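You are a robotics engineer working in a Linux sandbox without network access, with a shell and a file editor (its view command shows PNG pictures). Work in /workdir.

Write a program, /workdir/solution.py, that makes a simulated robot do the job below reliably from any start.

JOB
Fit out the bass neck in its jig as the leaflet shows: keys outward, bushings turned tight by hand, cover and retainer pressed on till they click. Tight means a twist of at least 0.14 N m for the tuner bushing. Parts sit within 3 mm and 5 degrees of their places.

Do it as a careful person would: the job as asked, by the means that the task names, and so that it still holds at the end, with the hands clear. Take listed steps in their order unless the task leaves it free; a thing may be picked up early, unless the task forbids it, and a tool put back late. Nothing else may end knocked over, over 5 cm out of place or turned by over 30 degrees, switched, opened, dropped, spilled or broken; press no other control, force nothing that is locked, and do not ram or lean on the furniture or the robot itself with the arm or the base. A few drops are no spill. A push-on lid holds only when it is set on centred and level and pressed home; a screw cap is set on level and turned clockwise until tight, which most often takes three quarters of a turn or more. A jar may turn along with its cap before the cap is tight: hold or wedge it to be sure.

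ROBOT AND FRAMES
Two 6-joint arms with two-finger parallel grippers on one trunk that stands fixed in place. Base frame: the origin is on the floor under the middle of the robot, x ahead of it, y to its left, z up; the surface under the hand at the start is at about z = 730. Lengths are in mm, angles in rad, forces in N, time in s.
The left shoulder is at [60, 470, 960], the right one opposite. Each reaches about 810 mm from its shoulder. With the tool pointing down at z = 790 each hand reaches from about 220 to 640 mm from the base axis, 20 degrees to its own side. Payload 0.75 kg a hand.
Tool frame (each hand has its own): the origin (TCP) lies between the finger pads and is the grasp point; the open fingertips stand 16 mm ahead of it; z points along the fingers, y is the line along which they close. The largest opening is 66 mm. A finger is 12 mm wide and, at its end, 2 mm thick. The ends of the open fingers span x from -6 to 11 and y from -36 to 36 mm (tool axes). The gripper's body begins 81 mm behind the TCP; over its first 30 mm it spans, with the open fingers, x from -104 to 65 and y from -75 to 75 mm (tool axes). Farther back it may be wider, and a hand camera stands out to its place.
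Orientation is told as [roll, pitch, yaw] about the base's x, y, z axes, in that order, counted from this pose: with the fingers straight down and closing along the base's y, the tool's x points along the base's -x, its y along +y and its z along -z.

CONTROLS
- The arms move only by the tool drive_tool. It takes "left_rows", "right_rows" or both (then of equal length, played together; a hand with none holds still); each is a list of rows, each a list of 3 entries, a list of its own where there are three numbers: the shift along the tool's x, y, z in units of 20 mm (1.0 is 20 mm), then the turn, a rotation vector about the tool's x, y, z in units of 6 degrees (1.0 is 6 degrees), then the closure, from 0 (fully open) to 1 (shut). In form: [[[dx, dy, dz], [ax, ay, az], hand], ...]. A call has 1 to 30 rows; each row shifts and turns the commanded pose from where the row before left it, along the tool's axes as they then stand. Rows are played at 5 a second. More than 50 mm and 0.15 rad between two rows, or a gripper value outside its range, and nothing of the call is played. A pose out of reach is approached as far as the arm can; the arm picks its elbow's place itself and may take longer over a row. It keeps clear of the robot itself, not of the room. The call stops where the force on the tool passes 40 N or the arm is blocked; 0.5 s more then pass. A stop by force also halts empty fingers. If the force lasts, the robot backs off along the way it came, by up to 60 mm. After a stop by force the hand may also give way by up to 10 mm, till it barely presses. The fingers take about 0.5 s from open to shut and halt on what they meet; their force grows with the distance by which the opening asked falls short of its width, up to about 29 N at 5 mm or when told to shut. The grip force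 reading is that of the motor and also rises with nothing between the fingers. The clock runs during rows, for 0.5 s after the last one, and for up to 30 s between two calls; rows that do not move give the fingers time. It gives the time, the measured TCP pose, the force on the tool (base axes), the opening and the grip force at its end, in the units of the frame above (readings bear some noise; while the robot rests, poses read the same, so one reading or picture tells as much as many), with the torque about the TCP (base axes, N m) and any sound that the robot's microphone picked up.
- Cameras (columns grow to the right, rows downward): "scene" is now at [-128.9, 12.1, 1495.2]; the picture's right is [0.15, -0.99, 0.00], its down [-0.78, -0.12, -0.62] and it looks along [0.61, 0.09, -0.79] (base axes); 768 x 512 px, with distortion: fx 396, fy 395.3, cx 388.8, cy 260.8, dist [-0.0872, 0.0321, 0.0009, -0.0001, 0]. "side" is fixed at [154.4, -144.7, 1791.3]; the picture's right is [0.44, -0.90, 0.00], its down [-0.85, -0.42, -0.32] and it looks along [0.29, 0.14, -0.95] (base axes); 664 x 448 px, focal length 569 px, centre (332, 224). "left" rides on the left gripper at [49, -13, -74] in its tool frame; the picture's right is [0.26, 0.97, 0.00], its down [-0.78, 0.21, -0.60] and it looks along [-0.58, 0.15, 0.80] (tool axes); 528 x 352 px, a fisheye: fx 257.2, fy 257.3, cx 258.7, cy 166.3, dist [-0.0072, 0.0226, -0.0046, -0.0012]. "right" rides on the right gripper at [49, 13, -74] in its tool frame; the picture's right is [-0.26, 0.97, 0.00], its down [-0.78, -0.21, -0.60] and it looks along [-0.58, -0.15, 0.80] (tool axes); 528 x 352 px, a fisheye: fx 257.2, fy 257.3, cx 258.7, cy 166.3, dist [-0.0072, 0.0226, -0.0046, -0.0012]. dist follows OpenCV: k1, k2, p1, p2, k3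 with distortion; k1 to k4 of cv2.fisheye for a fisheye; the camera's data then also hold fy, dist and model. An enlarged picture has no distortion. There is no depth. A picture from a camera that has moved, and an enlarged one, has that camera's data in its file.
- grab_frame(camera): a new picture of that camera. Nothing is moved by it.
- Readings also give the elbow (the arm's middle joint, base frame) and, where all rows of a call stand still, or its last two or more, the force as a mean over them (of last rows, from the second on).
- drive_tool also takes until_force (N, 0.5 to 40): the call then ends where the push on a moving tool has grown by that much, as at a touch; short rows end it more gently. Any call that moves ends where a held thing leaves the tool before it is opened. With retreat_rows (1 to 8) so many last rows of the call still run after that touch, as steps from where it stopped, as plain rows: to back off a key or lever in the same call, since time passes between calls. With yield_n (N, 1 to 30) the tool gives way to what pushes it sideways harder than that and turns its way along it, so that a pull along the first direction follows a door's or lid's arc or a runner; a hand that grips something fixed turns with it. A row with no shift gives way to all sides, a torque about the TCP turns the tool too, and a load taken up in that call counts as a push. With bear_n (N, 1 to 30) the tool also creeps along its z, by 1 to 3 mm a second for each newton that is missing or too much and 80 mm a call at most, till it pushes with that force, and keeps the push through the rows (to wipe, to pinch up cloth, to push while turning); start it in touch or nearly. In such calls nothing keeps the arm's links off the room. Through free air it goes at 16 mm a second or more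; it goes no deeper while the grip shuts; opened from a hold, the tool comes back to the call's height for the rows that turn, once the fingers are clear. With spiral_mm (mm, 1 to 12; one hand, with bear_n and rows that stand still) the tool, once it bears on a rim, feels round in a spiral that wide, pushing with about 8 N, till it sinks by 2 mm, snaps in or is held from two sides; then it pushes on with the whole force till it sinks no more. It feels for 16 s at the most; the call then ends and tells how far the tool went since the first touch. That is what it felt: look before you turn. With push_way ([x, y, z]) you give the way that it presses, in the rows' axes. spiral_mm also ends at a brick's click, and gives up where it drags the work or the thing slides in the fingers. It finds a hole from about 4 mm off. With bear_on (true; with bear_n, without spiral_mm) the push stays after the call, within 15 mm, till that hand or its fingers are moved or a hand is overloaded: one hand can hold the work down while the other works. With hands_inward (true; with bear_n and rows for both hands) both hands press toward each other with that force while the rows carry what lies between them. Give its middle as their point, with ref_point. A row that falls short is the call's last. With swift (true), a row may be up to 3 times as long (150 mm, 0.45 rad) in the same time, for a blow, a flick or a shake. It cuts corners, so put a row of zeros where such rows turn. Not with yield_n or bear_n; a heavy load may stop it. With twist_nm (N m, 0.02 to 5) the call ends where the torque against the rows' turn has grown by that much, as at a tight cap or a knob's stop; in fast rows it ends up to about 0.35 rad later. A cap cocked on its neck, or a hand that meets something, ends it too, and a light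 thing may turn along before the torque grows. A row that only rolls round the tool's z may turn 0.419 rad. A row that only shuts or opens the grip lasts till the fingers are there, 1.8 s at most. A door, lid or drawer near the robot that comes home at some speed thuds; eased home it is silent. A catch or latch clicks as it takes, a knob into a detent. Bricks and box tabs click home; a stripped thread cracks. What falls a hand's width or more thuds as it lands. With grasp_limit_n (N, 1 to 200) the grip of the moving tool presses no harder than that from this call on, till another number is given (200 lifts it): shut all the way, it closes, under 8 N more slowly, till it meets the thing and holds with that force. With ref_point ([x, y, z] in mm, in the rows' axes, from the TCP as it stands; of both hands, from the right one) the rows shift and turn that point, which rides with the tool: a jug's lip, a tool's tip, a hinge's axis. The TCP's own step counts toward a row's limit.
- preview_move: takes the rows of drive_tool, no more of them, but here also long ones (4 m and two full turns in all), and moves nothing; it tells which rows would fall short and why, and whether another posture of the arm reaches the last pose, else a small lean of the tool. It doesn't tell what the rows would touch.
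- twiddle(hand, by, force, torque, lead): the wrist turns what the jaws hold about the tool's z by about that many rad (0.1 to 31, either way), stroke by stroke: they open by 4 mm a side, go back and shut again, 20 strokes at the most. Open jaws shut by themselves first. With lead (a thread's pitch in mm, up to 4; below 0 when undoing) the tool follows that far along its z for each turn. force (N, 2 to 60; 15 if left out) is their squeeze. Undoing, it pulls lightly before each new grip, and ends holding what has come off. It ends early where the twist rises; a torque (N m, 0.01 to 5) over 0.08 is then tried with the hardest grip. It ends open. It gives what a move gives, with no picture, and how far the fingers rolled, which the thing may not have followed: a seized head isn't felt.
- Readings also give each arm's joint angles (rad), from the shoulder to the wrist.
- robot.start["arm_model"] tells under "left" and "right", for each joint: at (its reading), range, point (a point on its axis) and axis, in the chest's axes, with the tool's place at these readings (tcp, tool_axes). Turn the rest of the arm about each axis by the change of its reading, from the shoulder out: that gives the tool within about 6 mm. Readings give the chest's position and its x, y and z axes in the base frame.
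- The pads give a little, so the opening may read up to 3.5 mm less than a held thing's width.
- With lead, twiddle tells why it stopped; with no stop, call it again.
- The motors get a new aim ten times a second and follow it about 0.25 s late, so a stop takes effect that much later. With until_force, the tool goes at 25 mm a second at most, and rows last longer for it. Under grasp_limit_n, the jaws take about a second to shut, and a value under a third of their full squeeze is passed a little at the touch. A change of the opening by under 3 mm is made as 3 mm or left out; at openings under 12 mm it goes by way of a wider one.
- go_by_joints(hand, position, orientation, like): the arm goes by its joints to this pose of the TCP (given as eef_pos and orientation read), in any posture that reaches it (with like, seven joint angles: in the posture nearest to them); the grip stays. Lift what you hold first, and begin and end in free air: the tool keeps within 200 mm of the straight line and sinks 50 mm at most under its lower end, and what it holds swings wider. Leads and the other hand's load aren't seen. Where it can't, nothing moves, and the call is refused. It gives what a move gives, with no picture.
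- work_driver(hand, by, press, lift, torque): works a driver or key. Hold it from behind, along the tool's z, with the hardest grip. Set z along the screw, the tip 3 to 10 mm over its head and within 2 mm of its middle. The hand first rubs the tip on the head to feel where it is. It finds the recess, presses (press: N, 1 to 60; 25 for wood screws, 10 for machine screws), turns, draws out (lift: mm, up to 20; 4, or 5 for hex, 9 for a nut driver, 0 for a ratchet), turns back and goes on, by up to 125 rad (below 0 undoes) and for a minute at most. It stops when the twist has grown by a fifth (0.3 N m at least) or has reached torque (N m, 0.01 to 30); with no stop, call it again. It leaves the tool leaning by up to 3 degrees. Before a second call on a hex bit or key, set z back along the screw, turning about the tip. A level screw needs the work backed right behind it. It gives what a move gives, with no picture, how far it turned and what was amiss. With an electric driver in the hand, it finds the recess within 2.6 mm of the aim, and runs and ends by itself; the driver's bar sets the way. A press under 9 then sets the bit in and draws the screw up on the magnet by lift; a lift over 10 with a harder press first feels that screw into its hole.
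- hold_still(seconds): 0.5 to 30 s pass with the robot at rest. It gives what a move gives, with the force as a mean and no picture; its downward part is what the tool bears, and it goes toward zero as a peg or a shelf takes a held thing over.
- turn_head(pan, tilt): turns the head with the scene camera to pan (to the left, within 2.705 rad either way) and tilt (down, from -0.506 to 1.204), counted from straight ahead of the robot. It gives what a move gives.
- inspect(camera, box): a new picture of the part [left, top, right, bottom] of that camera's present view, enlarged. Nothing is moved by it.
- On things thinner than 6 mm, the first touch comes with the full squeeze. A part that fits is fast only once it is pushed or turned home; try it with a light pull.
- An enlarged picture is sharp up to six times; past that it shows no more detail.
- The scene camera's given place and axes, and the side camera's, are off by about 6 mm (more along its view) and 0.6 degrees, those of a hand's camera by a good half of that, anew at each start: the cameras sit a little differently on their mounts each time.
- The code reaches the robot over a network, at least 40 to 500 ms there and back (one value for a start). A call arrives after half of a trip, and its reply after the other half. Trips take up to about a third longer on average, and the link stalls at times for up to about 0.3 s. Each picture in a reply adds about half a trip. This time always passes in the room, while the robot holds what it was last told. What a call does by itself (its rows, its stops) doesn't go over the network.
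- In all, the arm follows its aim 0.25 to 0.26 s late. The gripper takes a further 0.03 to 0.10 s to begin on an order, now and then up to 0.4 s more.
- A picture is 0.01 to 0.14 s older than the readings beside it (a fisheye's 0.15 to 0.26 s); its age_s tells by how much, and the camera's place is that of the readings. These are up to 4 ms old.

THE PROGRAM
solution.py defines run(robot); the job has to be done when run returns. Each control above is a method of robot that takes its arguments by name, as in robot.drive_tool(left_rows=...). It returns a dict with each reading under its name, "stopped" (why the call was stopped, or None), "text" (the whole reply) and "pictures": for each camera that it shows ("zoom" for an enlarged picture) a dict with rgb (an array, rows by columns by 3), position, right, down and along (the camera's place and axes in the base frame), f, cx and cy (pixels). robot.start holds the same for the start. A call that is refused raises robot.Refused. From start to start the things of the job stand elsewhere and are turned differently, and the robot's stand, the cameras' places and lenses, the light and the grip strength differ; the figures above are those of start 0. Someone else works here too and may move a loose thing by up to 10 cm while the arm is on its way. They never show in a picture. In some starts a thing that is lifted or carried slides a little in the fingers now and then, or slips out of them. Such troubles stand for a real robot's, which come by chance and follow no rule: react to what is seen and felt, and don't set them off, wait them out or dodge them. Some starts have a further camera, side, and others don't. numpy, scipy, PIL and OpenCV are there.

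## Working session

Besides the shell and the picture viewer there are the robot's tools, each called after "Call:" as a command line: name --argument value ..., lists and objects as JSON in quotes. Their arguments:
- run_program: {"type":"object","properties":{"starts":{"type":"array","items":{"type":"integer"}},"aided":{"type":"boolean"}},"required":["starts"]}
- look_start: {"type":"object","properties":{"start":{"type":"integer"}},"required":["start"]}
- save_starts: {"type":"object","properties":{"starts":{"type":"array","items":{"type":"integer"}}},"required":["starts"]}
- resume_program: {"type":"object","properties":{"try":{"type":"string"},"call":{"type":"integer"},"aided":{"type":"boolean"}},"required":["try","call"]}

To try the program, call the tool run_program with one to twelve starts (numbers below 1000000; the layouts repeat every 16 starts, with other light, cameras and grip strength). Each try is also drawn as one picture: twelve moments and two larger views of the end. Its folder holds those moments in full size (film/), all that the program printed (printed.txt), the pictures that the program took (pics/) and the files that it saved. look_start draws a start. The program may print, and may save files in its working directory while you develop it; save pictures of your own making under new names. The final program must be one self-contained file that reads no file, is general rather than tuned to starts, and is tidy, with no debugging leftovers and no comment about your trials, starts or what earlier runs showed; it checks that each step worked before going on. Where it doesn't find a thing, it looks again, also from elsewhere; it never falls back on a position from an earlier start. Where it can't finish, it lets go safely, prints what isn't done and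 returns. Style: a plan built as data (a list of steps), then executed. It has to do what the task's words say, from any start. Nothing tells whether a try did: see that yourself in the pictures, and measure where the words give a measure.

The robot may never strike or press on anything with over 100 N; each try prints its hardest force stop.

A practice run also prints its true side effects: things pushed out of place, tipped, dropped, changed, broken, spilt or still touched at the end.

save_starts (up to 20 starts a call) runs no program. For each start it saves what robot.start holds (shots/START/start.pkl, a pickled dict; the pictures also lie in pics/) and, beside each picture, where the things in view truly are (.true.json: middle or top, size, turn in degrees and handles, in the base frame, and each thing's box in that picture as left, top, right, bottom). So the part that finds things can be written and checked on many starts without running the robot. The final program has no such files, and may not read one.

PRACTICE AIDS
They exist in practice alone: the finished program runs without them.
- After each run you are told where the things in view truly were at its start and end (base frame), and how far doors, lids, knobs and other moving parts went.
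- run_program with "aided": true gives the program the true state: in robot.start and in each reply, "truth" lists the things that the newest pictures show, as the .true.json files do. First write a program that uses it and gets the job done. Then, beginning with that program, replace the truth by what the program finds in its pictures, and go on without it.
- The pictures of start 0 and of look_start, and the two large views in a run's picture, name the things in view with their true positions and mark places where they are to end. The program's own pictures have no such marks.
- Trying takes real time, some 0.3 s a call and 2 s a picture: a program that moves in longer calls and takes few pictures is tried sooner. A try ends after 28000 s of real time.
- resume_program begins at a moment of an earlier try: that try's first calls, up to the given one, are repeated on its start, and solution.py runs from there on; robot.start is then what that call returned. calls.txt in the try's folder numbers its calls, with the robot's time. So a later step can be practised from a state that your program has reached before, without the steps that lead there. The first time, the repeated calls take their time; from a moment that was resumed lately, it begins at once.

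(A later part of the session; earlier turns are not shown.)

```bash
cd /workdir; cat src/m_job.py src/n_run.py dev/harness.py dev/e23.py
```

```text
# -------------------------------------------------------------------- the job

POCKETS = [at(JIG_X + x, y, POCKET_Z, 0 if x > 0 else np.pi) for x, y in HOLES]
NECK_HOME, HEADSTOCK = at(JIG_X, 0, NECK_Z), np.array([0, -255.0, 0])
ASSEMBLY = joined([(SHAPES["neck"], NECK_HOME)] + [(SHAPES["tuner"], T) for T in POCKETS])
SIDINGS = [(x, y, 0) for y in range(-365, -466, -20) for x in range(10, 231, 22)] + [(228, -120, 0), (228, -70, 0)]
# How far a fitted part may be seen to stand and to lean from its goal (mm, degrees).
SLACK = {"tuner": (1.5, 3.5), "washer": (2.8, 15), "nut": (2.0, 4.5), "cover": (2.5, 8), "retainer": (2.5, 10)}


def sits(part, goal, ease=1.0):
    shift, tilt = ease * np.array(SLACK[part.kind])
    return (length(gap(goal, part.T)[:3]) < shift and angle_between(goal[:3, 2], part.T[:3, 2]) < tilt * DEG
            and abs(wrap(yaw_of(part.T) - yaw_of(goal), 2 * np.pi / KINDS[part.kind].folds)) < 8 * DEG)


def covered(points):
    """Whether any of these points lies under or close beside the neck and its tuners once they are in the jig."""
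    return min(ASSEMBLY.clearance(ring(points[:, :2], z), 20.0).min() for z in (21.0, 35.0)) < 8


class Fitter(Hands):
    """The steps of the leaflet. Each raises Trouble unless it is seen to have worked."""

    def __init__(self, robot):
        super().__init__(robot)
        self.threaded, self.clicks_due = None, {}

    def recover(self, lost):
        """Let go with both hands, and look anew for a part that is lost or was held."""
        for arm in self.arms.values():
            lost = arm.held or lost
            if not arm.parked:
                with contextlib.suppress(Trouble, self.robot.Refused):
                    self.let_go(arm)
        self.allow_drift(1.2)
        if lost:
            self.threaded = None
            with contextlib.suppress(Trouble, self.robot.Refused):
                self.refind(lost)

    def accept(self, arm, part, goal, ease=1.0):
        """Count a part as fitted only if it is seen at its goal."""
        part.fitted = False
        self.see(arm, part, spread(3, 3, 8, 8))
        if not sits(part, goal, ease):
            raise Trouble(f"the {part.kind} does not sit right")
        part.fitted = True

    def in_place(self, kind, goals):
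        """Whether the next part of a kind sits at one of these goals already; it then counts as fitted."""
        part = self.find(kind)
        part.fitted = any(sits(part, goal) for goal in goals)
        return part.fitted

    def vacant(self, kind, goals):
        taken = [part.T[:2, 3] for part in self.parts(kind, True)]
        return [T for T in goals if all(length(T[:2, 3] - place) > 20 for place in taken)]

    def clear_jig(self):
        """Move aside the parts that the keys or the neck would cover."""
        for _ in range(8):
            part = next((thing for thing in self.things if thing.kind in LOOSE and thing.kind != "tuner" and not thing.fitted
                         and covered(apply(thing.T, thing.shape.corners))), None)
            if part is None:
                return
            if not part.sure:
                self.examine(part.kind, part.centre * (1, 1, 0))
                continue
            spots = [T for T in self.roomy(SIDINGS, part) if not covered(ring(circle(30, *T[:2, 3]), 0))]
            arm, _, goal = self.bring(part.kind, [T @ rest for T in spots[:4] for rest in KINDS[part.kind].rests[:12]])
            self.set_down(arm, goal)
        raise Trouble("the jig is not clear")

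    def fit_tuner(self):
        goals = self.vacant("tuner", POCKETS)
        if self.in_place("tuner", goals):
            return
        arm, part, goal = self.bring("tuner", goals)
        self.seat(arm, goal, PLATE_Z - POCKET_Z, 2.3)
        arm.follow(arm.line(self.holding_at(arm, goal), 2), pushing(3))
        self.release(arm, goal, spread(0.5, 1.5, 3, 1.5))
        self.accept(arm, part, goal)

    def recheck(self, *kinds):
        """Look again at the fitted parts of these kinds; one that has left its place counts as loose again."""
        for part in [part for kind in kinds for part in self.parts(kind, True)]:
            self.accept(self.face(part.centre, 80), part, part.T, 1.4)

    def neck_is_home(self, arms=None):
        """Whether the neck is seen to lie in the jig at both of its ends."""
        def worst():
            return max(length(apply(self.neck.T, end) - apply(NECK_HOME, end)) / most
                       for end, most in ((HEADSTOCK, 1.6), (290 * Y, 3.0)))

        if worst() < 3:
            for swing in (-70, 70, 0):
                self.visit(apply(NECK_HOME, HEADSTOCK + HEAD_Z * Z), 70, swing, 0, arms=arms, size=300)
        return worst() < 1

    def fit_neck(self):
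        self.find("neck")
        if not self.neck_is_home():
            if self.neck.T[0, 3] < JIG_X - 60:
                self.recheck("tuner")
            if not self.neck_is_home([self.lay_neck()]):
                raise Trouble("the neck does not sit right")
        self.neck.fitted = True

    def lay_neck(self):
        """One hand holds the neck where it balances; the other, which is returned, watches the holes meet the posts."""
        arm, neck, goal = self.bring("neck", [NECK_HOME])
        head, rim = apply(goal, HEADSTOCK), POCKET_Z + POST_TOP - NECK_Z
        watcher, T = self.vantage(head + 50 * Z, 70, 0, -15, [other for other in self.arms.values() if other is not arm], 45)
        watcher.closure, watcher.parked = 0.0, False
        self.cross(watcher, T)
        self.bearings(watcher, head, 300, neck)

        def watch():
            self.check_hold(arm, apply(neck.T, HEADSTOCK + HEAD_Z * Z), watcher, 300)
            return apply(neck.T, HEADSTOCK) - head

        arm.move(self.holding_at(arm, pose(goal[:3, :3], neck.T[:3, 3] * (1, 1, 0)), NECK_Z + rim + 19), 8)
        self.check_hold(arm, size=340)
        arm.follow(arm.paced([arm.q, *arm.line(self.holding_at(arm, goal, rim + 19), 30)], 12))
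        watch()
        for attempt in range(6):
            arm.settle(self.holding_at(arm, goal, rim + 11), 1.2, 3, apply(self.belief[neck], HEADSTOCK))
            if length(watch()[:2]) < 2.0:
                arm.move(self.holding_at(arm, goal, rim - 12), 5)
                height = watch()[2]
                if height < rim - 2.5:
                    break
                arm.move(shifted(arm.tool, 22 * Z), 6)
        else:
            raise Trouble("the neck does not go over the posts")
        for attempt in range(8):
            if height > 5 and attempt < 3:
                arm.follow(arm.line(self.holding_at(arm, goal, 1), 4), pushing(2 * attempt))
            else:
                arm.stir(self.holding_at(arm, goal), 1.2 + 0.3 * attempt, pushing(4))
            height = watch()[2]
            if height < 1.2:
                break
        self.release(arm, goal, about(head, goal, (0.7, 0.7, 2, 0.3, 0.5, 0.1)))
        self.bearings(arm, neck.centre, 340)
        return watcher

    def posts(self, kind, height, turns):
        """The poses at this height on the posts that have no part of this kind yet."""
        return self.vacant(kind, [at(*tuner.T[:2, 3], height, turn) for tuner in self.parts("tuner", True) for turn in turns])

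    def slide_on(self, arm, goal, height):
        """Put the held part over its post and down to so high above the goal, as far as the fingers allow."""
        part = arm.held
        self.seat(arm, goal, POCKET_Z + POST_TOP - goal[2, 3], 3.0, 2.5)
        height = max(height, self.free_rise(arm, goal))
        for attempt in range(5):
            arm.move(self.holding_at(arm, goal, max(height, part.T[2, 3] - goal[2, 3] - 12) - 0.7), 3)
            above = part.T[2, 3] - goal[2, 3]
            if above < height + 2 + 0.5 * attempt:
                return
            if arm.force[2] > 3:
                arm.stir(self.holding_at(arm, goal, above - 2), 1.5, pushing(1))
        raise Trouble(f"the {part.kind} sticks on its post")

    def fit_washer(self):
        goals = self.posts("washer", FACE_Z, [0])
        if self.in_place("washer", goals):
            return
        arm, part, goal = self.bring("washer", goals)
        self.slide_on(arm, goal, 0.0)
        self.release(arm, goal, spread(1.0, 0.5, 1, 1))
        self.accept(arm, part, goal)

    def height_of(self, arm, part, goal):
        """How far a bushing is seen to stand above its goal."""
        part.put(pose(rz(yaw_of(part.T)), goal[:3, 3] + 5 * Z), spread(0.4, 4, 1, 15))
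        self.see(arm, part)
        return part.T[2, 3] - goal[2, 3]

    def fit_bushing(self):
        """Put a bushing on a post, unless one is loose there already, and turn it tight."""
        if self.threaded is None:
            arm, part, goal = self.bring("bushing", self.posts("bushing", FACE_Z + WASHER_Z - TUBE_Z, TURNS[:4]))
            self.slide_on(arm, goal, TUBE_Z + 0.5)
            self.release(arm, shifted(goal, 7.5 * Z), spread(0.4, 3, 1, 10))
            self.threaded = arm, part, goal
        arm, part, goal = self.threaded
        spanner = Spanner(self, arm, goal)
        for attempt in itertools.count():
            height = self.height_of(arm, part, goal)
            if height < 6.5:
                break
            if attempt == 8:
                raise Trouble("a bushing does not pass its washer")
            spanner.jiggle(yaw_of(part.T))
        spanner.tighten(yaw_of(part.T), height)
        if self.height_of(arm, part, goal) > 1.8:
            raise Trouble("a bushing is not down on its washer")
        part.fitted, self.threaded = True, None

    def insert(self, kind, goals, rim, sink):
        """Put a part into its hole in the neck, whose rim it meets so high above its goal."""
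        arm, part, goal = self.bring(kind, goals)
        self.seat(arm, goal, rim, sink)
        arm.follow(arm.line(self.holding_at(arm, goal, self.free_rise(arm, goal)), 2), pushing(3))
        self.release(arm, goal, spread(0.4, 1.5, 2, 1))
        return arm, part, goal

    def fit_nut(self):
        goals = [self.neck.T @ at(0, NUT_Y, SLOT_Z, turn) for turn in (0, np.pi)]
        if not self.in_place("nut", goals):
            self.accept(*self.insert("nut", goals, BOARD_Z - SLOT_Z, 3.5))

    def click_in(self, kind, home, rim):
        clicks, goal = self.clicks_due.setdefault(kind, self.clicks + 1), self.neck.T @ home
        if self.clicks >= clicks and self.in_place(kind, [goal]):
            return
        arm, part, goal = self.insert(kind, [goal], rim, 3.0)
        self.see(arm, part, spread(3, 3, 8, 8))
        if length(gap(goal, part.T)[:3] * (1, 1, 0.4)) > 2:
            raise Trouble(f"the {kind} is not in its hole")
        arm = self.press(part, clicks)
        if self.clicks < clicks:
            raise Trouble(f"the {kind} does not click")
        part.put(goal, spread(0.4, 1, 1, 1))
        self.accept(arm, part, goal)

    def fit_cover(self):
        self.click_in("cover", at(0, COVER_Y, HEAD_Z - TAB_Z), TAB_Z)

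    def fit_retainer(self):
        self.click_in("retainer", at(*RETAINER_XY, HEAD_Z - PIN_Z), PIN_Z)

    def check_all(self):
        self.recheck("nut", "cover", "retainer")
# ------------------------------------------------------------------- the plan

# A step with a kind is done as long as so many parts of that kind are fitted; any other, once it has worked.
Step = collections.namedtuple("Step", "name action kind count", defaults=(None, 1))
FIVE = range(1, 6)
PLAN = [
    Step("find the jig, the neck and the parts", Fitter.survey),
    Step("clear the jig", Fitter.clear_jig),
    *(Step(f"set tuner {k} in its pocket, key outward", Fitter.fit_tuner, "tuner", k) for k in FIVE),
    Step("lay the neck over the posts", Fitter.fit_neck, "neck"),
    *(Step(f"put washer {k} on its post", Fitter.fit_washer, "washer", k) for k in FIVE),
    *(Step(f"turn bushing {k} tight", Fitter.fit_bushing, "bushing", k) for k in FIVE),
    Step("set the nut in its slot", Fitter.fit_nut, "nut"),
    Step("press the cover on", Fitter.fit_cover, "cover"),
    Step("press the retainer on", Fitter.fit_retainer, "retainer"),
    Step("see that the small parts still sit", Fitter.check_all),
]
ATTEMPTS = 6


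def attempt(fitter, step):
    """Whether a step works; if not, both hands let go."""
    fitter.allow_drift(0.3)
    try:
        step.action(fitter)
    except (Trouble, fitter.robot.Refused) as trouble:
        print(f"Could not {step.name}: {trouble}.")
        fitter.recover(getattr(trouble, "lost", None))
        return False
    return True


def run(robot):
    fitter, worked, tries = Fitter(robot), set(), collections.Counter()
    while True:
        undone = [step for step in PLAN if (len(fitter.parts(step.kind, True)) < step.count if step.kind else step not in worked)]
        if not undone or tries[undone[0]] == ATTEMPTS:
            break
        tries[undone[0]] += 1
        if attempt(fitter, undone[0]):
            worked.add(undone[0])
    with contextlib.suppress(Trouble, robot.Refused):
        fitter.park_both()
    print("Not done: " + "; ".join(step.name for step in undone) + "." if undone else "The neck is fitted out.")
# ------------------------------------------------------------ dev harness
import pickle, os, sys, time, types
np.set_printoptions(precision=2,suppress=True,linewidth=200)
class Proxy:
    def __init__(s,robot): s.robot=robot; s.start=robot.start; s.Refused=robot.Refused; s.calls=0; s.truth=robot.start.get('truth'); s.t=robot.start['t']
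    def __getattr__(s,name):
        f=getattr(s.robot,name)
        def call(**k):
            r=f(**k); s.calls+=1; s.last=r; s.truth=r.get('truth') or s.truth; s.t=r.get('t',s.t)
            if name in('inspect','grab_frame'): p=next(iter(r['pictures'].values())); s.picture={**p,'rgb':cv2.imencode('.png',np.asarray(p['rgb']))[1]}
            for line in r['text'].split('\n'):
                if any(w in line.lower() for w in ('sound','click','thud','crack','heard')): print('   [%d] %s'%(s.calls,line[:200]))
            return r
        return call
class _P(pickle.Pickler):
    def persistent_id(s,o):
        if isinstance(o,Proxy): return ('robot',)
        if isinstance(o,Shape):
            for k,v in SHAPES.items():
                if v is o: return ('shape',k)
        if isinstance(o,(type,types.FunctionType)) and globals().get(o.__name__) is o and o.__module__==Shape.__module__: return ('g',o.__name__)
class _U(pickle.Unpickler):
    def persistent_load(s,p): return s.robot if p[0]=='robot' else SHAPES[p[1]] if p[0]=='shape' else globals()[p[1]]
def checkpoint(cell,name,**extra):
    rb=cell.robot
    with open(f'state_{name}.pkl','wb') as f: _P(f).dump((cell,extra,rb.calls,rb.start,rb.truth))
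    print(f'-- checkpoint {name} call {rb.calls} t {rb.t}')
def restore(robot,path):
    with open(path,'rb') as f:
        u=_U(f); u.robot=robot; cell,extra,robot.calls,robot.start,robot.truth=u.load()
    for a in cell.arms.values():
        if a.trim.ndim==2: a.trim=np.zeros(6); a.synced=True
        a.phase=getattr(a,'phase',0.); a.clicks=getattr(a,'clicks',0); a.oriented=getattr(a,'oriented',True)
    if not hasattr(cell,'leads'):
        cell.leads=[]; cell.kit_place=None; cell.neck=cell.things[[t.kind for t in cell.things].index('neck')]
        for t in cell.things: t.sure=True
    cell.threaded=getattr(cell,'threaded',None); cell.clicks_due=getattr(cell,'clicks_due',{}); cell.white=getattr(cell,'white',np.full(3,205.,np.float32))
    return cell,extra
def drive(robot,steps=None,state=None,attempts=5,first=0):
    import traceback
    rb=Proxy(robot); f=restore(rb,'/workdir/runs/'+state)[0] if state else Fitter(rb); done=[]; worked={0,1} if state else set(); tries=collections.Counter()
    try:
        while True:
            todo=[k for k in (steps or range(len(PLAN))) if (len(f.parts(PLAN[k].kind,True))<PLAN[k].count if PLAN[k].kind else k not in worked)]
            if not todo: break
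            k=todo[0]
            if tries[k]==attempts: print(f'!! gave up at step {k} call {rb.calls}'); break
            tries[k]+=1
            print(f'#### step {k} {PLAN[k][0]} call {rb.calls} t {rb.t}')
            if attempt(f,PLAN[k]): worked.add(k); checkpoint(f,str(k)); done.append(f'{k}:{rb.calls}')
        f.park_both()
    except Exception: print('!! '+traceback.format_exc()[-700:])
    print('== done',*done[-3:],'t',rb.t,'cpu %.0f'%time.process_time()); return f
_recover=Fitter.recover
def _rec(s,lost):
    print(f'!!   at call {s.robot.calls}'); _recover(s,lost); checkpoint(s,f'r{s.robot.calls}')
Fitter.recover=_rec
def dots(view,items,txt=None):
    im=view.rgb[...,::-1].copy()
    for shape,T,others in items:
        t=Trace(view,shape,T,others,most=1200)
        if not len(t.uv): continue
        for u,q in zip(t.uv,t.support()):
            cv2.circle(im,(int(u[0]*16),int(u[1]*16)),10,(255,255,0) if q>.4 else (0,0,255),-1,cv2.LINE_AA,4)
    if txt: cv2.putText(im,txt,(5,15),0,.5,(0,255,255))
    return im
def shot(cell,view,txt=''):
    items=[(t.shape,t.T,[(o.shape,o.T) for o in cell.things if o is not t]) for t in cell.things]
    cv2.imwrite(f'ov_{cell.robot.calls:04d}.jpg',dots(view,items,f'{cell.robot.calls} {txt}'),[1,88])
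def six(g): return '['+' '.join('%.2f'%v for v in g[:3])+' | '+' '.join('%.1f'%(v/DEG) for v in g[3:])+']'
def truth_list(rb,n):
    out=[]
    for t in (rb.truth['things'] if isinstance(rb.truth,dict) else rb.truth):
        c=np.array(t['centre'])-(n[0],n[1],740); z=t['foot_top_z'][0]-740; y=t['yaw']*DEG; k=t['name'].split()[-1]
        if k=='tuner': y+=np.pi/2; c=c-rz(y)@(21.3,-6.8,0)
        if k in('nut','neck'): y+=np.pi/2
        out.append((k,at(c[0],c[1],z,y),t))
    return out
def truth_setup(cell):
    rb=cell.robot; things=rb.truth['things'] if isinstance(rb.truth,dict) else rb.truth
    cell.n=n=[t['centre'] for t in things if 'neck' in t['name']][0][:2]
    for a in cell.arms.values(): a.stand(inv(at(n[0],n[1],740)))
    for k,T,t in truth_list(rb,n):
        if t['tilt']<3: cell.things.append(Thing(k,cell.belief,T,spread(1,.1,.1,.3 if k=='neck' else 3)))
def traced(cls,name,show):
    f=getattr(cls,name)
    def g(s,*a,**k):
        pre=show(s,None,True,*a,**k); r=f(s,*a,**k); show(s,(r,pre),False,*a,**k); return r
    setattr(cls,name,g)
_line=[]
def _measure(s,r,before,view,thing,*a,**k):
    if before: return thing.T.copy()
    f,T0=r
    if f.span>120 or thing.kind not in('kit','neck'): _line.append(f'{thing.kind}:{f.score:.2f}/{f.span:.0f}'+('' if f.found else '!')+(' d'+six(gap(T0,thing.T)) if thing.kind!='kit' and length(gap(T0,thing.T)*[1,1,1,30,30,30])>.8 else ''))
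    s._view=view
    if k.get('shape'): s._in=1; _look(s,None,False,view.arm); _line.clear()
def _look(s,r,before,arm,*a,**k):
    if before: _line.clear(); s._in=getattr(s,'_in',0)+1; return
    s._in-=1
    if not s._in:
        print(f'  [{s.robot.calls}] look {arm.hand[0]}',*_line); shot(s,s._view); v=s._view; del s._view
        pickle.dump(dict(T=v.T,blind=np.packbits(v.blind),pic=s.robot.picture,things=[(t.kind,t.T,t.sure,t.fitted) for t in s.things]),open(f'view_{s.robot.calls:04d}.pkl','wb'))
def _examine(s,r,before,kind,foot):
    if before: return time.process_time(),s.robot.calls,list(s.things)
    new=[t for t in s.things if t not in r[1][2]]
    print(f'[{s.robot.calls}] examine {kind}',foot.round(),'->',[(t.kind,t.T[:3,3].round(1),'up',t.T[2,:3].round(2),round(yaw_of(t.T)/DEG)) for t in new],_line[-1:],f'calls {s.robot.calls-r[1][1]} cpu {time.process_time()-r[1][0]:.1f}')
    if hasattr(s,'_view'): shot(s,s._view,'examined'); del s._view
def _survey(s,r,before):
    if before: return time.process_time()
    print(f'[{s.robot.calls}] t={s.robot.t} survey cpu {time.process_time()-r[1]:.0f} neck',six(gap(np.eye(4),s.neck.T)))
    for k in LOOSE: print('    ',k,*[f'{l.worth:.0f}{"*" if l.thing else ""}@({l.foot[0]:.0f},{l.foot[1]:.0f},{l.foot[2]:.0f})' +(f't{np.degrees(np.arccos(np.clip(l.T[2,2],-1,1))):.0f}' if l.T[2,2]<.99 else '') for l in s.leads if l.kind==k])
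def _settle(s,r,before,T,*a,**k):
    if before: return s.robot.calls
    print(f'  [{s.robot.calls}] settle {s.robot.calls-r[1]}x',gap(T,s.tool)[:3])
def _move(s,r,before,T,*a,**k):
    if not before: print(f'  [{s.robot.calls}] move',gap(T,s.tool)[:3],'F',s.force)
_jl=[]
def _follow(s,r,before,path,wrench=0.,*a,**k):
    if before: return s.q.copy(),s.trim.copy()
    if not _jl: _jl.append(open('joints.pkl','wb'))
    pickle.dump(dict(call=s.robot.calls,t=s.robot.t,hand=s.hand,q0=r[1][0],trim=r[1][1],path=np.array(path),wrench=wrench,load=s.load.copy(),q=s.q.copy(),aim=joints_for(s.hand,s.aim)[0],F=s.force,M=s.moment,w=s.width,held=s.held and s.held.kind,by=sys._getframe(2).f_code.co_name,stop=r[0]),_jl[0]); _jl[0].flush()
    if not before and (np.any(wrench) or a or 'width' in k): print(f'  [{s.robot.calls}] push',gap(s.place_of(path[-1]),s.tool)[:3],'F',s.force,'w',s.width,'Mz %.2f'%(-s.moment@tool_reading(s.reply,s.hand)[:3,2]),'STOP' if r[0] else '')
def _grip(s,r,before,w,*a,**k):
    if not before: print(f'  [{s.robot.calls}] grip {w:.0f} ->',s.width,s.reply[s.hand+'_finger_force'])
def _plan(s,r,before,*a,**k):
    if before: return time.process_time()
    c=r[0]; U=s.part.T@c.grip; V=c.goal@c.grip; tl=lambda U:round(angle_between(U[:3,2],-Z)/DEG*np.sign(-U[2,0]))
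    print(f'[{s.cell.robot.calls}] t={s.cell.robot.t} plan {s.part.kind} {c.arm.hand} final={c.final} from',s.part.T[:3,3].round(),'to',c.goal[:3,3].round(),f'tilt {tl(U)} {tl(V)} st {[round(float(joints_for(c.arm.hand,inv(c.arm.base)@W)[1])) for W in (U,V)]} w={c.pinch.width} d={c.pinch.depth} cpu {time.process_time()-r[1]:.1f}')
def _span(s,r,before,*a):
    if not before: s.cell._spanner=s; print(f'  spanner {s.arm.hand} tilt {s.tilt/DEG:.0f} from {s.start/DEG:.0f} to {s.end/DEG:.0f} stretch',[round(float(joints_for(s.arm.hand,inv(s.arm.base)@s.tool(y))[1])) for y in (s.start,(s.start+s.end)/2,s.end)])
for _c,_n,_f in ((Spanner,'__init__',_span),(Cell,'measure',_measure),(Cell,'look',_look),(Cell,'bearings',_look),(Scout,'examine',_examine),(Scout,'survey',_survey),(Arm,'settle',_settle),(Arm,'move',_move),(Arm,'follow',_follow),(Arm,'grip',_grip),(Planner,'plan',_plan)): traced(_c,_n,_f)
PLAN[0]=PLAN[0]._replace(action=Fitter.survey)
import builtins
_log=[]
def print(*a,**k):
    if not _log: _log.append(open('log.txt','w',buffering=1))
    builtins.print(*a,**k,file=_log[0])
    if str(a[0]).startswith(('==','!!','Could not','Not done','The neck')): builtins.print(*a,**k)
def run(robot):
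    import traceback
    rb=Proxy(robot); f=Fitter(rb); attempt(f,PLAN[0]); checkpoint(f,'0')
    goals={'bushing':[at(*P[:2,3],FACE_Z+WASHER_Z-TUBE_Z,t) for P in POCKETS for t in TURNS[:4]],'nut':[NECK_HOME@at(0,NUT_Y,SLOT_Z,a) for a in (0,np.pi)],
           'cover':[NECK_HOME@at(0,COVER_Y,HEAD_Z-TAB_Z)],'retainer':[NECK_HOME@at(*RETAINER_XY,HEAD_Z-PIN_Z)]}
    def one(kind):
        for _ in range(8):
            part=f.find(kind); job=Planner(f,part).plan(goals[kind])
            if job.final and kind=='bushing' and part.T[2,2]>.99: part.fitted=True; return
            if f.pick(part,job):
                if job.final:
                    print('== final grip',kind,'call',rb.calls)
                    spots=f.roomy([(x,y,0) for x in (60,110,160,210) for y in (-470,-420,-370)],part)
                    T=min(spots,key=lambda T:length(T[:3,3]-part.T[:3,3])); T=pose(job.goal[:3,:3],T[:3,3]); f.set_down(job.arm,T)
                    for p in f.parts(kind): p.fitted=p.sure and p is f.find(kind) if p.sure else False
                    return
                f.set_down(job.arm,job.goal)
    for kind in ['bushing']*5+['nut','cover','retainer']:
        for n in range(3):
            print(f'#### {kind} call {rb.calls} t {rb.t}')
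            try:
                if attempt(f,Step(kind,lambda f:one(kind))): break
            except Exception: print('!! '+traceback.format_exc()[-600:]); break
        checkpoint(f,f'{kind}{rb.calls}')
    f.park_both(); print('== done',rb.calls,rb.t)
```

```bash
cd /workdir; ls runs | tail -8; cat dev/lg; cat dev/lib.py; cat dev/off.py
```

```text
048_start12
048_start7
048_start8
049_start8
050_start0
050_start11
050_start7
050_start8
#!/usr/bin/env python
# lg RUN a b [regex to drop]: log lines between two calls
import sys,re,glob
a,b=int(sys.argv[2]),int(sys.argv[3]); drop=sys.argv[4] if len(sys.argv)>4 else '^$'; n=0
for l in open(sorted(glob.glob("/workdir/runs/"+sys.argv[1]+"*"))[0]+'/log.txt'):
    m=re.match(r'\s*\[(\d+)\]',l) or re.search(r'call (\d+)',l)
    if m: n=int(m[1])
    if a<=n<=b and not re.search(drop,l) and 'checkpoint' not in l: print(re.sub(r'\s+',' ',l).replace('[ ','[').replace(' ]',']').replace('array','').strip()[:170])
import glob, pickle, json, time, os, sys
for _f in sorted(glob.glob('/workdir/src/[a-z]_*.py')): exec(compile(open(_f).read(),_f,'exec'))
exec(open('/workdir/dev/plot.py').read())
np.set_printoptions(precision=2,suppress=True,linewidth=200)
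def loadpic(f):
    p=json.load(open(f[:-4]+'.json')); p['rgb']=cv2.imread(f)[...,::-1].copy(); return p
def overlay(view,items,others=(),k=1,box=None,txt=None,gamma=1,col=None):
    im=view.rgb[...,::-1].copy()
    if gamma!=1: im=(255*(im/255)**gamma).astype(np.uint8)
    x0=y0=0
    if box is not None:
        x0,y0,x1,y1=[int(b) for b in box]; x0=max(x0,0);y0=max(y0,0); im=im[y0:y1,x0:x1]
    if k!=1: im=cv2.resize(im,None,fx=k,fy=k,interpolation=cv2.INTER_CUBIC)
    for shape,T in items:
        t=Trace(view,shape,T,others,most=3000)
        if not len(t.uv): continue
        s=t.support()
        for u,q in zip(t.uv,s):
            p=((u-(x0,y0)+.5)*k-.5)*16
            cv2.circle(im,(int(p[0]),int(p[1])),10,col or ((255,255,0) if q>.4 else (0,0,255)),-1,cv2.LINE_AA,4)
    if txt: cv2.putText(im,txt,(5,15),0,.5,(0,255,255))
    return im
def bundle(build,par,free,shots,blurs=(4,3,2,1.5,1,1),sig=3.0,verbose=True,shared=None):
    """build(par)->Shape with a fixed row topology (use RAW rows). shots: list of dict(view,T,cov,others)."""
    par=dict(par); par0=dict(par)
    for s in shots: s.setdefault('prior',s['T'].copy())
    class Fixed:
        counts=None
    orig=Shape.line
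    def make(p,record):
        if record: Fixed.counts=[]
        it=iter(Fixed.counts)
        def line(self,a,b,face,other,smooth=False,weight=1.0):
            a,b=np.asarray(a,float),np.asarray(b,float); size=length(b-a)
            if record: n=max(1,int(round(size/self.step))); Fixed.counts.append(n)
            else: n=next(it)
            for k in range(n): self.rows.append(np.r_[a+(b-a)*(k+.5)/n,(b-a)/size,face,other,smooth,weight*size/n])
            return self
        Shape.line=line; done=Shape.done
        raw=[]
        def d(self): raw.append(np.array(self.rows)[:,:3]); return done(self) if record else self
        Shape.done=d
        try: S=build(p)
        finally: Shape.line=orig; Shape.done=done
        return S,raw[-1]
    from scipy.spatial import cKDTree
    n=len(free)
    for blur in blurs:
        S,raw=make(par,True); tree=cKDTree(raw)
        dP=np.stack([(make({**par,k:par[k]+.01},False)[1]-raw)/.01 for k in free],-1) if n else np.zeros(raw.shape+(0,))
        trs=[]
        for s in shots:
            for v in s.get('views',[s.get('view')]):
                t=Trace(v,S,s['T'],s.get('others',()),most=1500).search(2.5*blur+2)
                if not len(t.uv): continue
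                idx=tree.query(t.points)[1]
                Jp=np.einsum('ni,nik->nk',t.jacobian[:,:3]@s['T'][:3,:3],dP[idx]); trs.append(([id(x) for x in shots].index(id(s)),t,Jp))
        m=0 if shared is None else len(shared); N=n+6*len(shots)+m; x=np.zeros(N)
        for _ in range(6):
            H=np.zeros((N,N)); b=np.zeros(N)
            H[:n,:n]+=np.eye(n)/sig**2; b[:n]+=(np.array([par0[k]-par[k] for k in free])-x[:n])/sig**2
            for j,s in enumerate(shots):
                sl=slice(n+6*j,n+6*j+6); F=np.linalg.inv(s['cov']); ix=np.r_[n+6*j+np.arange(6),N-m+np.arange(m)]; A=np.c_[np.eye(6),-s['G']] if m else np.eye(6)
                H[np.ix_(ix,ix)]+=A.T@F@A; b[ix]+=A.T@F@(gap(s['T'],s['prior'])-A@x[ix])
            if m: H[N-m:,N-m:]+=np.diag(1/shared**2); b[N-m:]-=x[N-m:]/shared**2
            for j,t,Jp in trs:
                ix=np.r_[np.arange(n),n+6*j+np.arange(6)]; J=np.c_[Jp,t.jacobian]
                miss,sure=t.pull(J@x[ix],np.hypot(blur,.15*t.scale)); w=sure*t.span/12/(.15*blur**2+(.1*t.scale)**2)
                H[np.ix_(ix,ix)]+=J.T@(J*w[:,None]); b[ix]+=J.T@(w*miss)
            x+=np.linalg.solve(H,b)
        for i,k in enumerate(free): par[k]+=x[i]
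        for j,s in enumerate(shots): s['T']=nudged(s['T'],x[n+6*j:n+6*j+6])
    sd=np.sqrt(np.diag(np.linalg.inv(H)))
    if verbose: print(' '.join(f'{k}={par[k]:.2f}±{sd[i]:.2f}' for i,k in enumerate(free)))
    return par,build(par)
def ortho(view,T,x0,x1,y0,y1,z,k,step=10,gamma=1):
    Xs,Ys=np.meshgrid(x1-(np.arange((x1-x0)*k)+.5)/k,y1-(np.arange((y1-y0)*k)+.5)/k,indexing='ij')
    uv=view.project(apply(T,np.stack([Xs,Ys,Xs*0+z],-1))).astype(np.float32)
    a=cv2.remap(view.rgb,uv[...,0],uv[...,1],cv2.INTER_CUBIC)[...,::-1].copy()
    if gamma!=1: a=(255*(a/255)**gamma).astype(np.uint8)
    for x in range(x0,x1+1,step): cv2.putText(a,str(x),(2,int((x1-x)*k)+4),0,.35,(0,255,255))
    for y in range(y0,y1+1,step): cv2.putText(a,str(y),(int((y1-y)*k)-14,12),0,.3,(0,255,255))
    for x in range(x0,x1+1,step):
        for y in range(y0,y1+1,step): cv2.circle(a,(int((y1-y)*k),int((x1-x)*k)),1,(0,0,255),-1)
    return a
def ray(view,uv):
    from scipy.optimize import least_squares
    r=least_squares(lambda a: view.pixels(np.r_[a,1.])-uv,np.zeros(2)); return view.T[:3,:3]@unit(np.r_[r.x,1])
def crop(view,box,k,gamma=1,step=20):
    x0,y0,x1,y1=box; im=view.rgb[y0:y1,x0:x1,::-1]; im=(255*(im/255)**gamma).astype(np.uint8)
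    im=cv2.resize(im,None,fx=k,fy=k,interpolation=cv2.INTER_CUBIC)
    xs=range(-(-x0//step)*step,x1,step); ys=range(-(-y0//step)*step,y1,step)
    for x in xs: cv2.putText(im,str(x),(int((x-x0+.5)*k)-10,12),0,.35,(0,255,255))
    for y in ys: cv2.putText(im,str(y),(2,int((y-y0+.5)*k)+4),0,.35,(0,255,255))
    for x in xs:
        for y in ys: cv2.circle(im,(int((x-x0+.5)*k),int((y-y0+.5)*k)),1,(0,0,255),-1)
    return im
def triangulate(obs):
    A=np.zeros((3,3)); b=np.zeros(3); R=[]
    for v,uv in obs:
        d=ray(v,np.array(uv,float)); M=np.eye(3)-np.outer(d,d); A+=M; b+=M@v.eye; R.append((M,v.eye))
    p=np.linalg.solve(A,b); return p,[round(length(M@(p-e)),2) for M,e in R]
def saved(run,call):
    d=pickle.load(open(sorted(glob.glob(f'/workdir/runs/{run}*'))[0]+f'/view_{call:04d}.pkl','rb')); v=View({**d['pic'],'rgb':cv2.imdecode(d['pic']['rgb'],1)}); v.T=d['T']
    v.blind=np.unpackbits(d['blind'])[:v.blind.size].reshape(v.blind.shape).copy(); v.things=d['things']; v.call=call; return v
def saved_all(run,a=0,b=9999): return [saved(run,c) for c in sorted(int(f[-8:-4]) for f in glob.glob(sorted(glob.glob(f'/workdir/runs/{run}*'))[0]+'/view_*.pkl')) if a<=c<=b]
exec(open('/workdir/dev/lib.py').read()); exec(open('/workdir/dev/harness.py').read())
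print=builtins.print
class R: start=dict(t=0); Refused=None
def state(p): return restore(Proxy(R()),glob.glob('/workdir/runs/'+p)[0])
```

```bash
cd /workdir; dev/lg 050_start11 108 175; echo ------; dev/lg 050_start8 68 125
```

```text
[108] grip 39 -> 38.6 0.1
[109] move [-1.07 -1.16 0.13] F [-0.8 -0.1 -2.3]
[110] look r kit:0.95/211 cover:0.67/534 d[-1.14 -0.18 0.01 | -0.0 -0.0 0.8]
#### retainer call 110 t 222.5
[112] look r kit:0.94/257
[112] examine retainer [25. -516. 0.] -> [('retainer', ([30.3, -519.7, 8.4]), 'up', ([0., 0., -1.]), 117)] ['retainer:0.67/282'] calls 2 cpu 0.6
[112] t=226.8 plan retainer right final=False from [30. -520. 8.] to [143. -69. 20.] tilt -40 50 st [382, 525] w=16 d=3.0 cpu 1.0
[114] look r retainer:0.69/405
[115] settle 1x [-0.31 -0.69 1.08]
[116] look r retainer:0.68/458
[117] push [-1.7 -0.04 1.73] F [-5.3 0.1 6.2] w 35.6 Mz -0.07
[118] grip 0 -> 14.3 33.3
[119] move [-0.6 -0.1 0.33] F [-0.1 -0.2 -1.5]
[120] look r kit:0.95/121 retainer:0.71/383 d[0.16 -0.04 0.53 | 0.4 1.2 -0.4]
[122] look r kit:0.73/264 retainer:0.62/380
[123] move [-0.36 -1.57 0.3] F [-2.7 -2.6 1.]
[124] grip 23 -> 23.3 0.1
[125] move [-0.24 0.6 -1.19] F [0.8 2.1 -2.1]
[129] look l kit:0.90/698
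[131] look l kit:0.91/395
[131] examine retainer [145. -62. 12.] -> [] ['kit:0.91/395'] calls 6 cpu 24.9
[159] t=297.4 survey cpu 22 neck [0.12 -0.06 0.00 | 0.0 0.0 -0.0]
tuner 231*@(245,109,0) 228*@(245,233,0) 214*@(340,231,-0) 212*@(333,124,-0) 188*@(261,324,2)
washer 194*@(72,6,8) 179*@(72,62,8) 173*@(72,118,8) 156*@(72,230,8) 150*@(72,174,8)
bushing
nut
cover
retainer
[161] look l kit:0.86/208
[161] examine tuner [245. 109. 0.] -> [('tuner', ([224. , 114.5, 0.]), 'up', ([0., -0., 1.]), 0)] ['tuner:0.68/829'] calls 2 cpu 1.8
[163] look l kit:0.74/681
[163] examine tuner [245. 233. 0.] -> [('tuner', ([223.6, 240.3, 0.5]), 'up', ([-0., -0., 1.]), 0)] ['tuner:0.70/852'] calls 2 cpu 2.1
[165] look l kit:0.97/149
[165] examine tuner [340. 231. -0.] -> [('tuner', ([321.7, 218.2, 0.3]), 'up', ([-0. , -0.01, 1.]), 52)] ['tuner:0.67/860'] calls 2 cpu 1.8
[167] look l kit:0.98/134
[167] examine tuner [333. 124. -0.] -> [('tuner', ([311.3, 121.3, 0.5]), 'up', ([-0., -0., 1.]), 24)] ['tuner:0.69/808'] calls 2 cpu 1.6
[169] look l kit:0.90/492 neck:0.92/395
[169] examine washer [72. 6. 8.] -> [('washer', ([72. , 6.2, 8.5]), 'up', ([0.01, -0.01, 1.]), 2)] ['washer:0.80/431 d[-0.03 0.01 0.01 | -0.0 0.0 1.6]'] calls 2 cpu 0.6
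[171] look l kit:0.84/416
[173] look l kit:0.85/485
[173] examine tuner [261. 324. 2.] -> [('tuner', ([253.9, 303.2, 0.5]), 'up', ([-0.01, 0. , 1.]), 86)] ['tuner:0.68/756 d[-0.23 -0.62 0.59 | -0.3 0.0 -0.0]'] calls 4 cpu 
------
[68] look r kit:0.92/417
[68] examine bushing [169. -460. -0.] -> [('bushing', ([169.7, -459.6, 0.2]), 'up', ([0.01, 0.01, 1.]), -4)] ['bushing:0.77/555'] calls 2 cpu 0.5
[68] t=130.5 plan bushing right final=True from [170. -460. 0.] to [123. -290. 34.] tilt 15 15 st [452, 505] w=18.9 d=2.0 cpu 0.1
#### bushing call 68 t 130.5
[70] look r kit:0.95/1122
[70] examine bushing [134. -384. -0.] -> [('bushing', ([133.5, -384.2, 0.4]), 'up', ([0.01, -0. , 1.]), 51)] ['bushing:0.78/556'] calls 2 cpu 0.6
[70] t=133.4 plan bushing right final=True from [133. -384. 0.] to [123. -290. 34.] tilt 16 15 st [454, 505] w=18.9 d=2.0 cpu 0.1
#### bushing call 70 t 133.4
[72] look r kit:0.96/242
[72] examine bushing [68. -521. 0.] -> [('bushing', ([73.9, -524.1, 7.6]), 'up', ([-0. , 0.01, -1.]), 5)] ['bushing:0.66/323'] calls 2 cpu 0.7
[72] t=136.9 plan bushing right final=False from [74. -524. 8.] to [66. -149. 9.] tilt 55 -35 st [410, 527] w=11.8 d=3.0 cpu 1.1
[74] look r kit:0.80/537 neck:0.49/959! bushing:0.69/605
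[76] settle 2x [0.2 0.72 -1.03]
[77] look r kit:0.71/409 neck:0.40/971! bushing:0.69/589
[79] grip 0 -> 8.0 33.1
Could not bushing: the fingers did not close on the bushing.
!! at call 79
[80] grip 20 -> 20.2 0.2
[83] look r kit:0.95/228
[83] examine bushing [74. -524. -10.] -> [('bushing', ([78.2, -537.4, 7.4]), 'up', ([0., 0., -1.]), 96)] ['bushing:0.68/282'] calls 2 cpu 0.7
#### bushing call 83 t 164.2
[83] t=164.2 plan bushing right final=False from [78. -537. 7.] to [66. -149. 9.] tilt 55 -35 st [416, 527] w=11.8 d=3.0 cpu 0.8
[85] look r kit:0.72/555 neck:0.46/952! bushing:0.70/610
[87] settle 2x [-0.17 0.23 -0.29]
[88] look r kit:0.70/437 neck:0.41/961! bushing:0.66/588
[90] grip 0 -> 0.0 26.1
Could not bushing: the fingers did not close on the bushing.
!! at call 90
[91] grip 12 -> 12.2 0.0
[94] look r kit:0.98/124
[96] look r kit:0.83/733 neck:0.89/283
[96] examine bushing [78. -538. -10.] -> [('bushing', ([73.4, -518.8, 7.6]), 'up', ([0. , -0.01, -1.]), -30)] ['bushing:0.68/229'] calls 4 cpu 5.8
#### bushing call 96 t 196.3
[96] t=196.3 plan bushing right final=False from [73. -519. 8.] to [66. -149. 9.] tilt 55 -35 st [521, 528] w=11.8 d=3.0 cpu 1.2
[98] look r kit:0.77/285 neck:0.70/202 bushing:0.66/593
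[99] settle 1x [0.57 -0.36 -0.09]
[100] look r kit:0.79/215 bushing:0.65/581
[102] grip 0 -> 0.0 25.6
Could not bushing: the fingers did not close on the bushing.
!! at call 102
[103] grip 12 -> 12.2 0.0
[106] look r kit:0.95/240
[106] examine bushing [73. -518. -10.] -> [('bushing', ([61.1, -509.7, 7.7]), 'up', ([0., 0., -1.]), 164)] ['bushing:0.86/356'] calls 2 cpu 0.8
#### nut call 106 t 225.0
[108] look r kit:0.93/439
[110] look r kit:0.91/695 neck:0.88/290
[110] examine nut [10. -499. -10.] -> [('nut', ([8.4, -498.8, -4.6]), 'up', ([-0.05, 0.07, 1.]), 5)] ['nut:0.47/492 d[1.13 -0.18 0.02 | -0.6 1.0 2.3]'] calls 4 cpu 7.7
[110] t=232.5 plan nut right final=True from [8. -499. -5.] to [146. -123. 49.] tilt 46 50 st [431, 574] w=45.3 d=2 cpu 0.4
[113] look r kit:0.94/161 nut:0.64/686 d[1.62 4.27 -2.50 | -3.1 -1.8 -2.7]
[116] settle 3x [0.09 -0.38 0.37]
[117] look r kit:0.94/350 nut:0.69/565 d[-0.20 -1.36 -1.18 | 1.4 -0.4 -0.2]
[119] move [0.59 0.94 -0.22] F [2.2 3.7 -2.8]
[120] look r kit:0.94/345 nut:0.68/569
[121] settle 1x [0.09 -0.81 0.7]
[123] move [1.52 1.62 0.91] F [2.2 3.6 -1.4]
[124] look r kit:0.94/326 nut:0.67/581
[125] settle 1x [0.8 0.1 0.12]
```

```bash
cd /workdir; dev/lg 050_start0 122 175 'settle' | head -60; echo ------; dev/lg 050_start7 107 165 'settle' | head -70
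```

```text
[122] look r kit:0.97/540 nut:0.81/691
#### cover call 122 t 292.4
[124] look r kit:0.95/367
[124] examine cover [-9. -499. 0.] -> [('cover', ([0.3, -498.3, -8.1]), 'up', ([0.65, -0.01, 0.76]), 55)] ['cover:0.81/354'] calls 2 cpu 1.1
[124] t=300.3 plan cover right final=False from [0. -498. -8.] to [66. -140. 0.] tilt -40 0 st [256, 575] w=30.8 d=2.2 cpu 0.6
[126] look r kit:0.86/150 cover:0.85/489
[129] look r cover:0.87/525
[131] move [3.39 -0.77 2.35] F [2.2 -0.7 -0.9]
[132] look r cover:0.85/510
[137] move [4.47 -1.51 3.05] F [2.9 -1.4 -0.2]
[138] look r cover:0.86/503
[143] move [3.91 -1.75 3.61] F [2.7 -0.9 -0.7]
[144] look r cover:0.87/503
[147] move [2.93 -0.48 2.75] F [2.2 -1. -1.6]
[148] look r cover:0.87/510
[153] move [3.89 -1.14 2.96] F [2.9 -0.9 -0.3]
Could not cover: the fingers do not get round the cover.
!! at call 153
[154] grip 40 -> 40.7 0.0
#### cover call 155 t 364.4
[155] t=364.4 plan cover right final=False from [0. -498. -8.] to [66. -140. 0.] tilt -41 0 st [258, 575] w=30.8 d=2.2 cpu 0.8
[157] look r kit:0.93/184 cover:0.86/483
[161] look r cover:0.87/517
[163] move [2.99 -1.54 2.93] F [2.8 -1.3 -1.3]
[164] look r cover:0.87/506
[168] move [2.98 -1.22 1.94] F [2.1 0.2 -1.5]
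[169] look r cover:0.85/511
[172] move [3.6 -0.92 2.96] F [4. -1.3 -1.7]
[173] look r cover:0.86/502
------
[107] look r kit:0.92/586 nut:0.85/692
#### cover call 107 t 204.5
[109] look r kit:0.80/270
[111] look r kit:0.83/1106 neck:0.81/705
[111] examine cover [16. -495. 0.] -> [('cover', ([23.9, -494.8, -5.]), 'up', ([-0.05, -0.64, 0.77]), 172)] ['cover:0.66/332 d[0.44 -0.10 -1.62 | -3.2 -1.4 -1.3]'] calls 
[111] t=214.3 plan cover right final=True from [24. -495. -5.] to [146. -162. 36.] tilt -10 30 st [336, 540] w=18.3 d=2.2 cpu 0.2
[113] look r kit:0.79/280 cover:0.54/359 d[-0.84 -0.16 0.50 | 1.7 1.6 1.7]
[115] look r kit:0.91/224 cover:0.55/407
[117] grip 0 -> 4.6 32.9
Could not cover: the fingers did not close on the cover.
!! at call 117
[118] grip 17 -> 16.3 0.0
[121] look r kit:0.87/250
[123] look r kit:0.81/966 neck:0.81/602
[123] examine cover [23. -498. -10.] -> [('cover', ([26.3, -494.9, -3.6]), 'up', ([-0.04, -0.69, 0.72]), -170)] ['cover:0.68/252 d[0.26 0.03 0.45 | 1.7 -1.8 -2.5]'] calls
#### cover call 123 t 247.2
[123] t=247.2 plan cover right final=True from [26. -495. -4.] to [146. -162. 36.] tilt -14 30 st [360, 540] w=18.3 d=2.2 cpu 0.1
[125] look r kit:0.91/198 cover:0.61/372 d[-0.59 -0.18 0.11 | -0.8 1.4 1.6]
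[128] look r kit:0.83/238 cover:0.60/418
[130] grip 0 -> 0.0 25.8
Could not cover: the fingers did not close on the cover.
!! at call 130
[131] grip 12 -> 12.0 0.3
[134] look r kit:0.86/248
[136] look r kit:0.80/880 neck:0.83/564
[136] examine cover [26. -498. -10.] -> [('cover', ([24.6, -494.7, -3.3]), 'up', ([-0.1 , -0.7 , 0.71]), -178)] ['cover:0.63/328 d[1.04 -0.02 0.48 | 1.1 -3.6 -5.3]'] call
#### cover call 136 t 282.7
[136] t=282.7 plan cover right final=True from [25. -495. -3.] to [146. -162. 36.] tilt -16 30 st [335, 540] w=18.3 d=2.2 cpu 0.1
[138] look r kit:0.79/253 cover:0.62/377 d[-0.87 0.01 -0.16 | -0.9 3.0 3.8]
[142] look r kit:0.91/213 cover:0.58/415 d[-0.30 -0.05 -0.16 | -0.6 1.1 0.8]
Could not cover: stopped in row 1 (right hand): the force on the tool passed its limit at 40 N (the readings are from after the stop); the commanded pose is now the measu
!! at call 144
[145] grip 17 -> 16.9 0.1
#### retainer call 146 t 308.3
[149] look r kit:0.89/695
[149] examine retainer [43. -449. -0.] -> [('retainer', ([42.5, -448.4, 0.1]), 'up', ([0., 0., 1.]), -5)] ['retainer:0.66/286 d[0.04 -0.09 0.00 | -0.0 -0.0 -2.6]'] calls 
[149] t=313.3 plan retainer right final=True from [43. -448. 0.] to [133. -200. 34.] tilt 15 15 st [369, 515] w=16 d=3.0 cpu 0.0
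[151] look r kit:0.86/524 retainer:0.81/395
[155] look r kit:0.74/396 retainer:0.79/421
[157] grip 0 -> 14.2 33.0
[158] move [-0.02 0.35 0.18] F [-0.9 0.5 -1.7]
[159] look r kit:0.91/745 retainer:0.71/312 d[0.35 0.24 0.60 | 0.6 -0.7 1.2]
== final grip retainer call 159
!! recent call last):
File "solution.py", line 2520, in run
if attempt(f,Step(kind,lambda f:one(kind))): break
~~~~~~~^^^^^^^^^^^^^^^^^^^^^^^^^^^^^^^^^
File "solution.py", line 2337, in attempt
step.action(fitter)
~~~~~~~~~~~^^^^^^^^
File "solution.py", line 2520, in <lambda>
if attempt(f,Step(kind,lambda f:one(kind))): break
~~~^^^^^^
File "solution.py", line 2512, in one
T=min(spots,key=lambda T:length(T[:3,3]-part.T[:3,3])); T=pose(job.goal[:3,:3],T[:3,3]); f.set_down(job.arm,T)
ValueError: min() iterable argument is empty

== done 161 337.9
```

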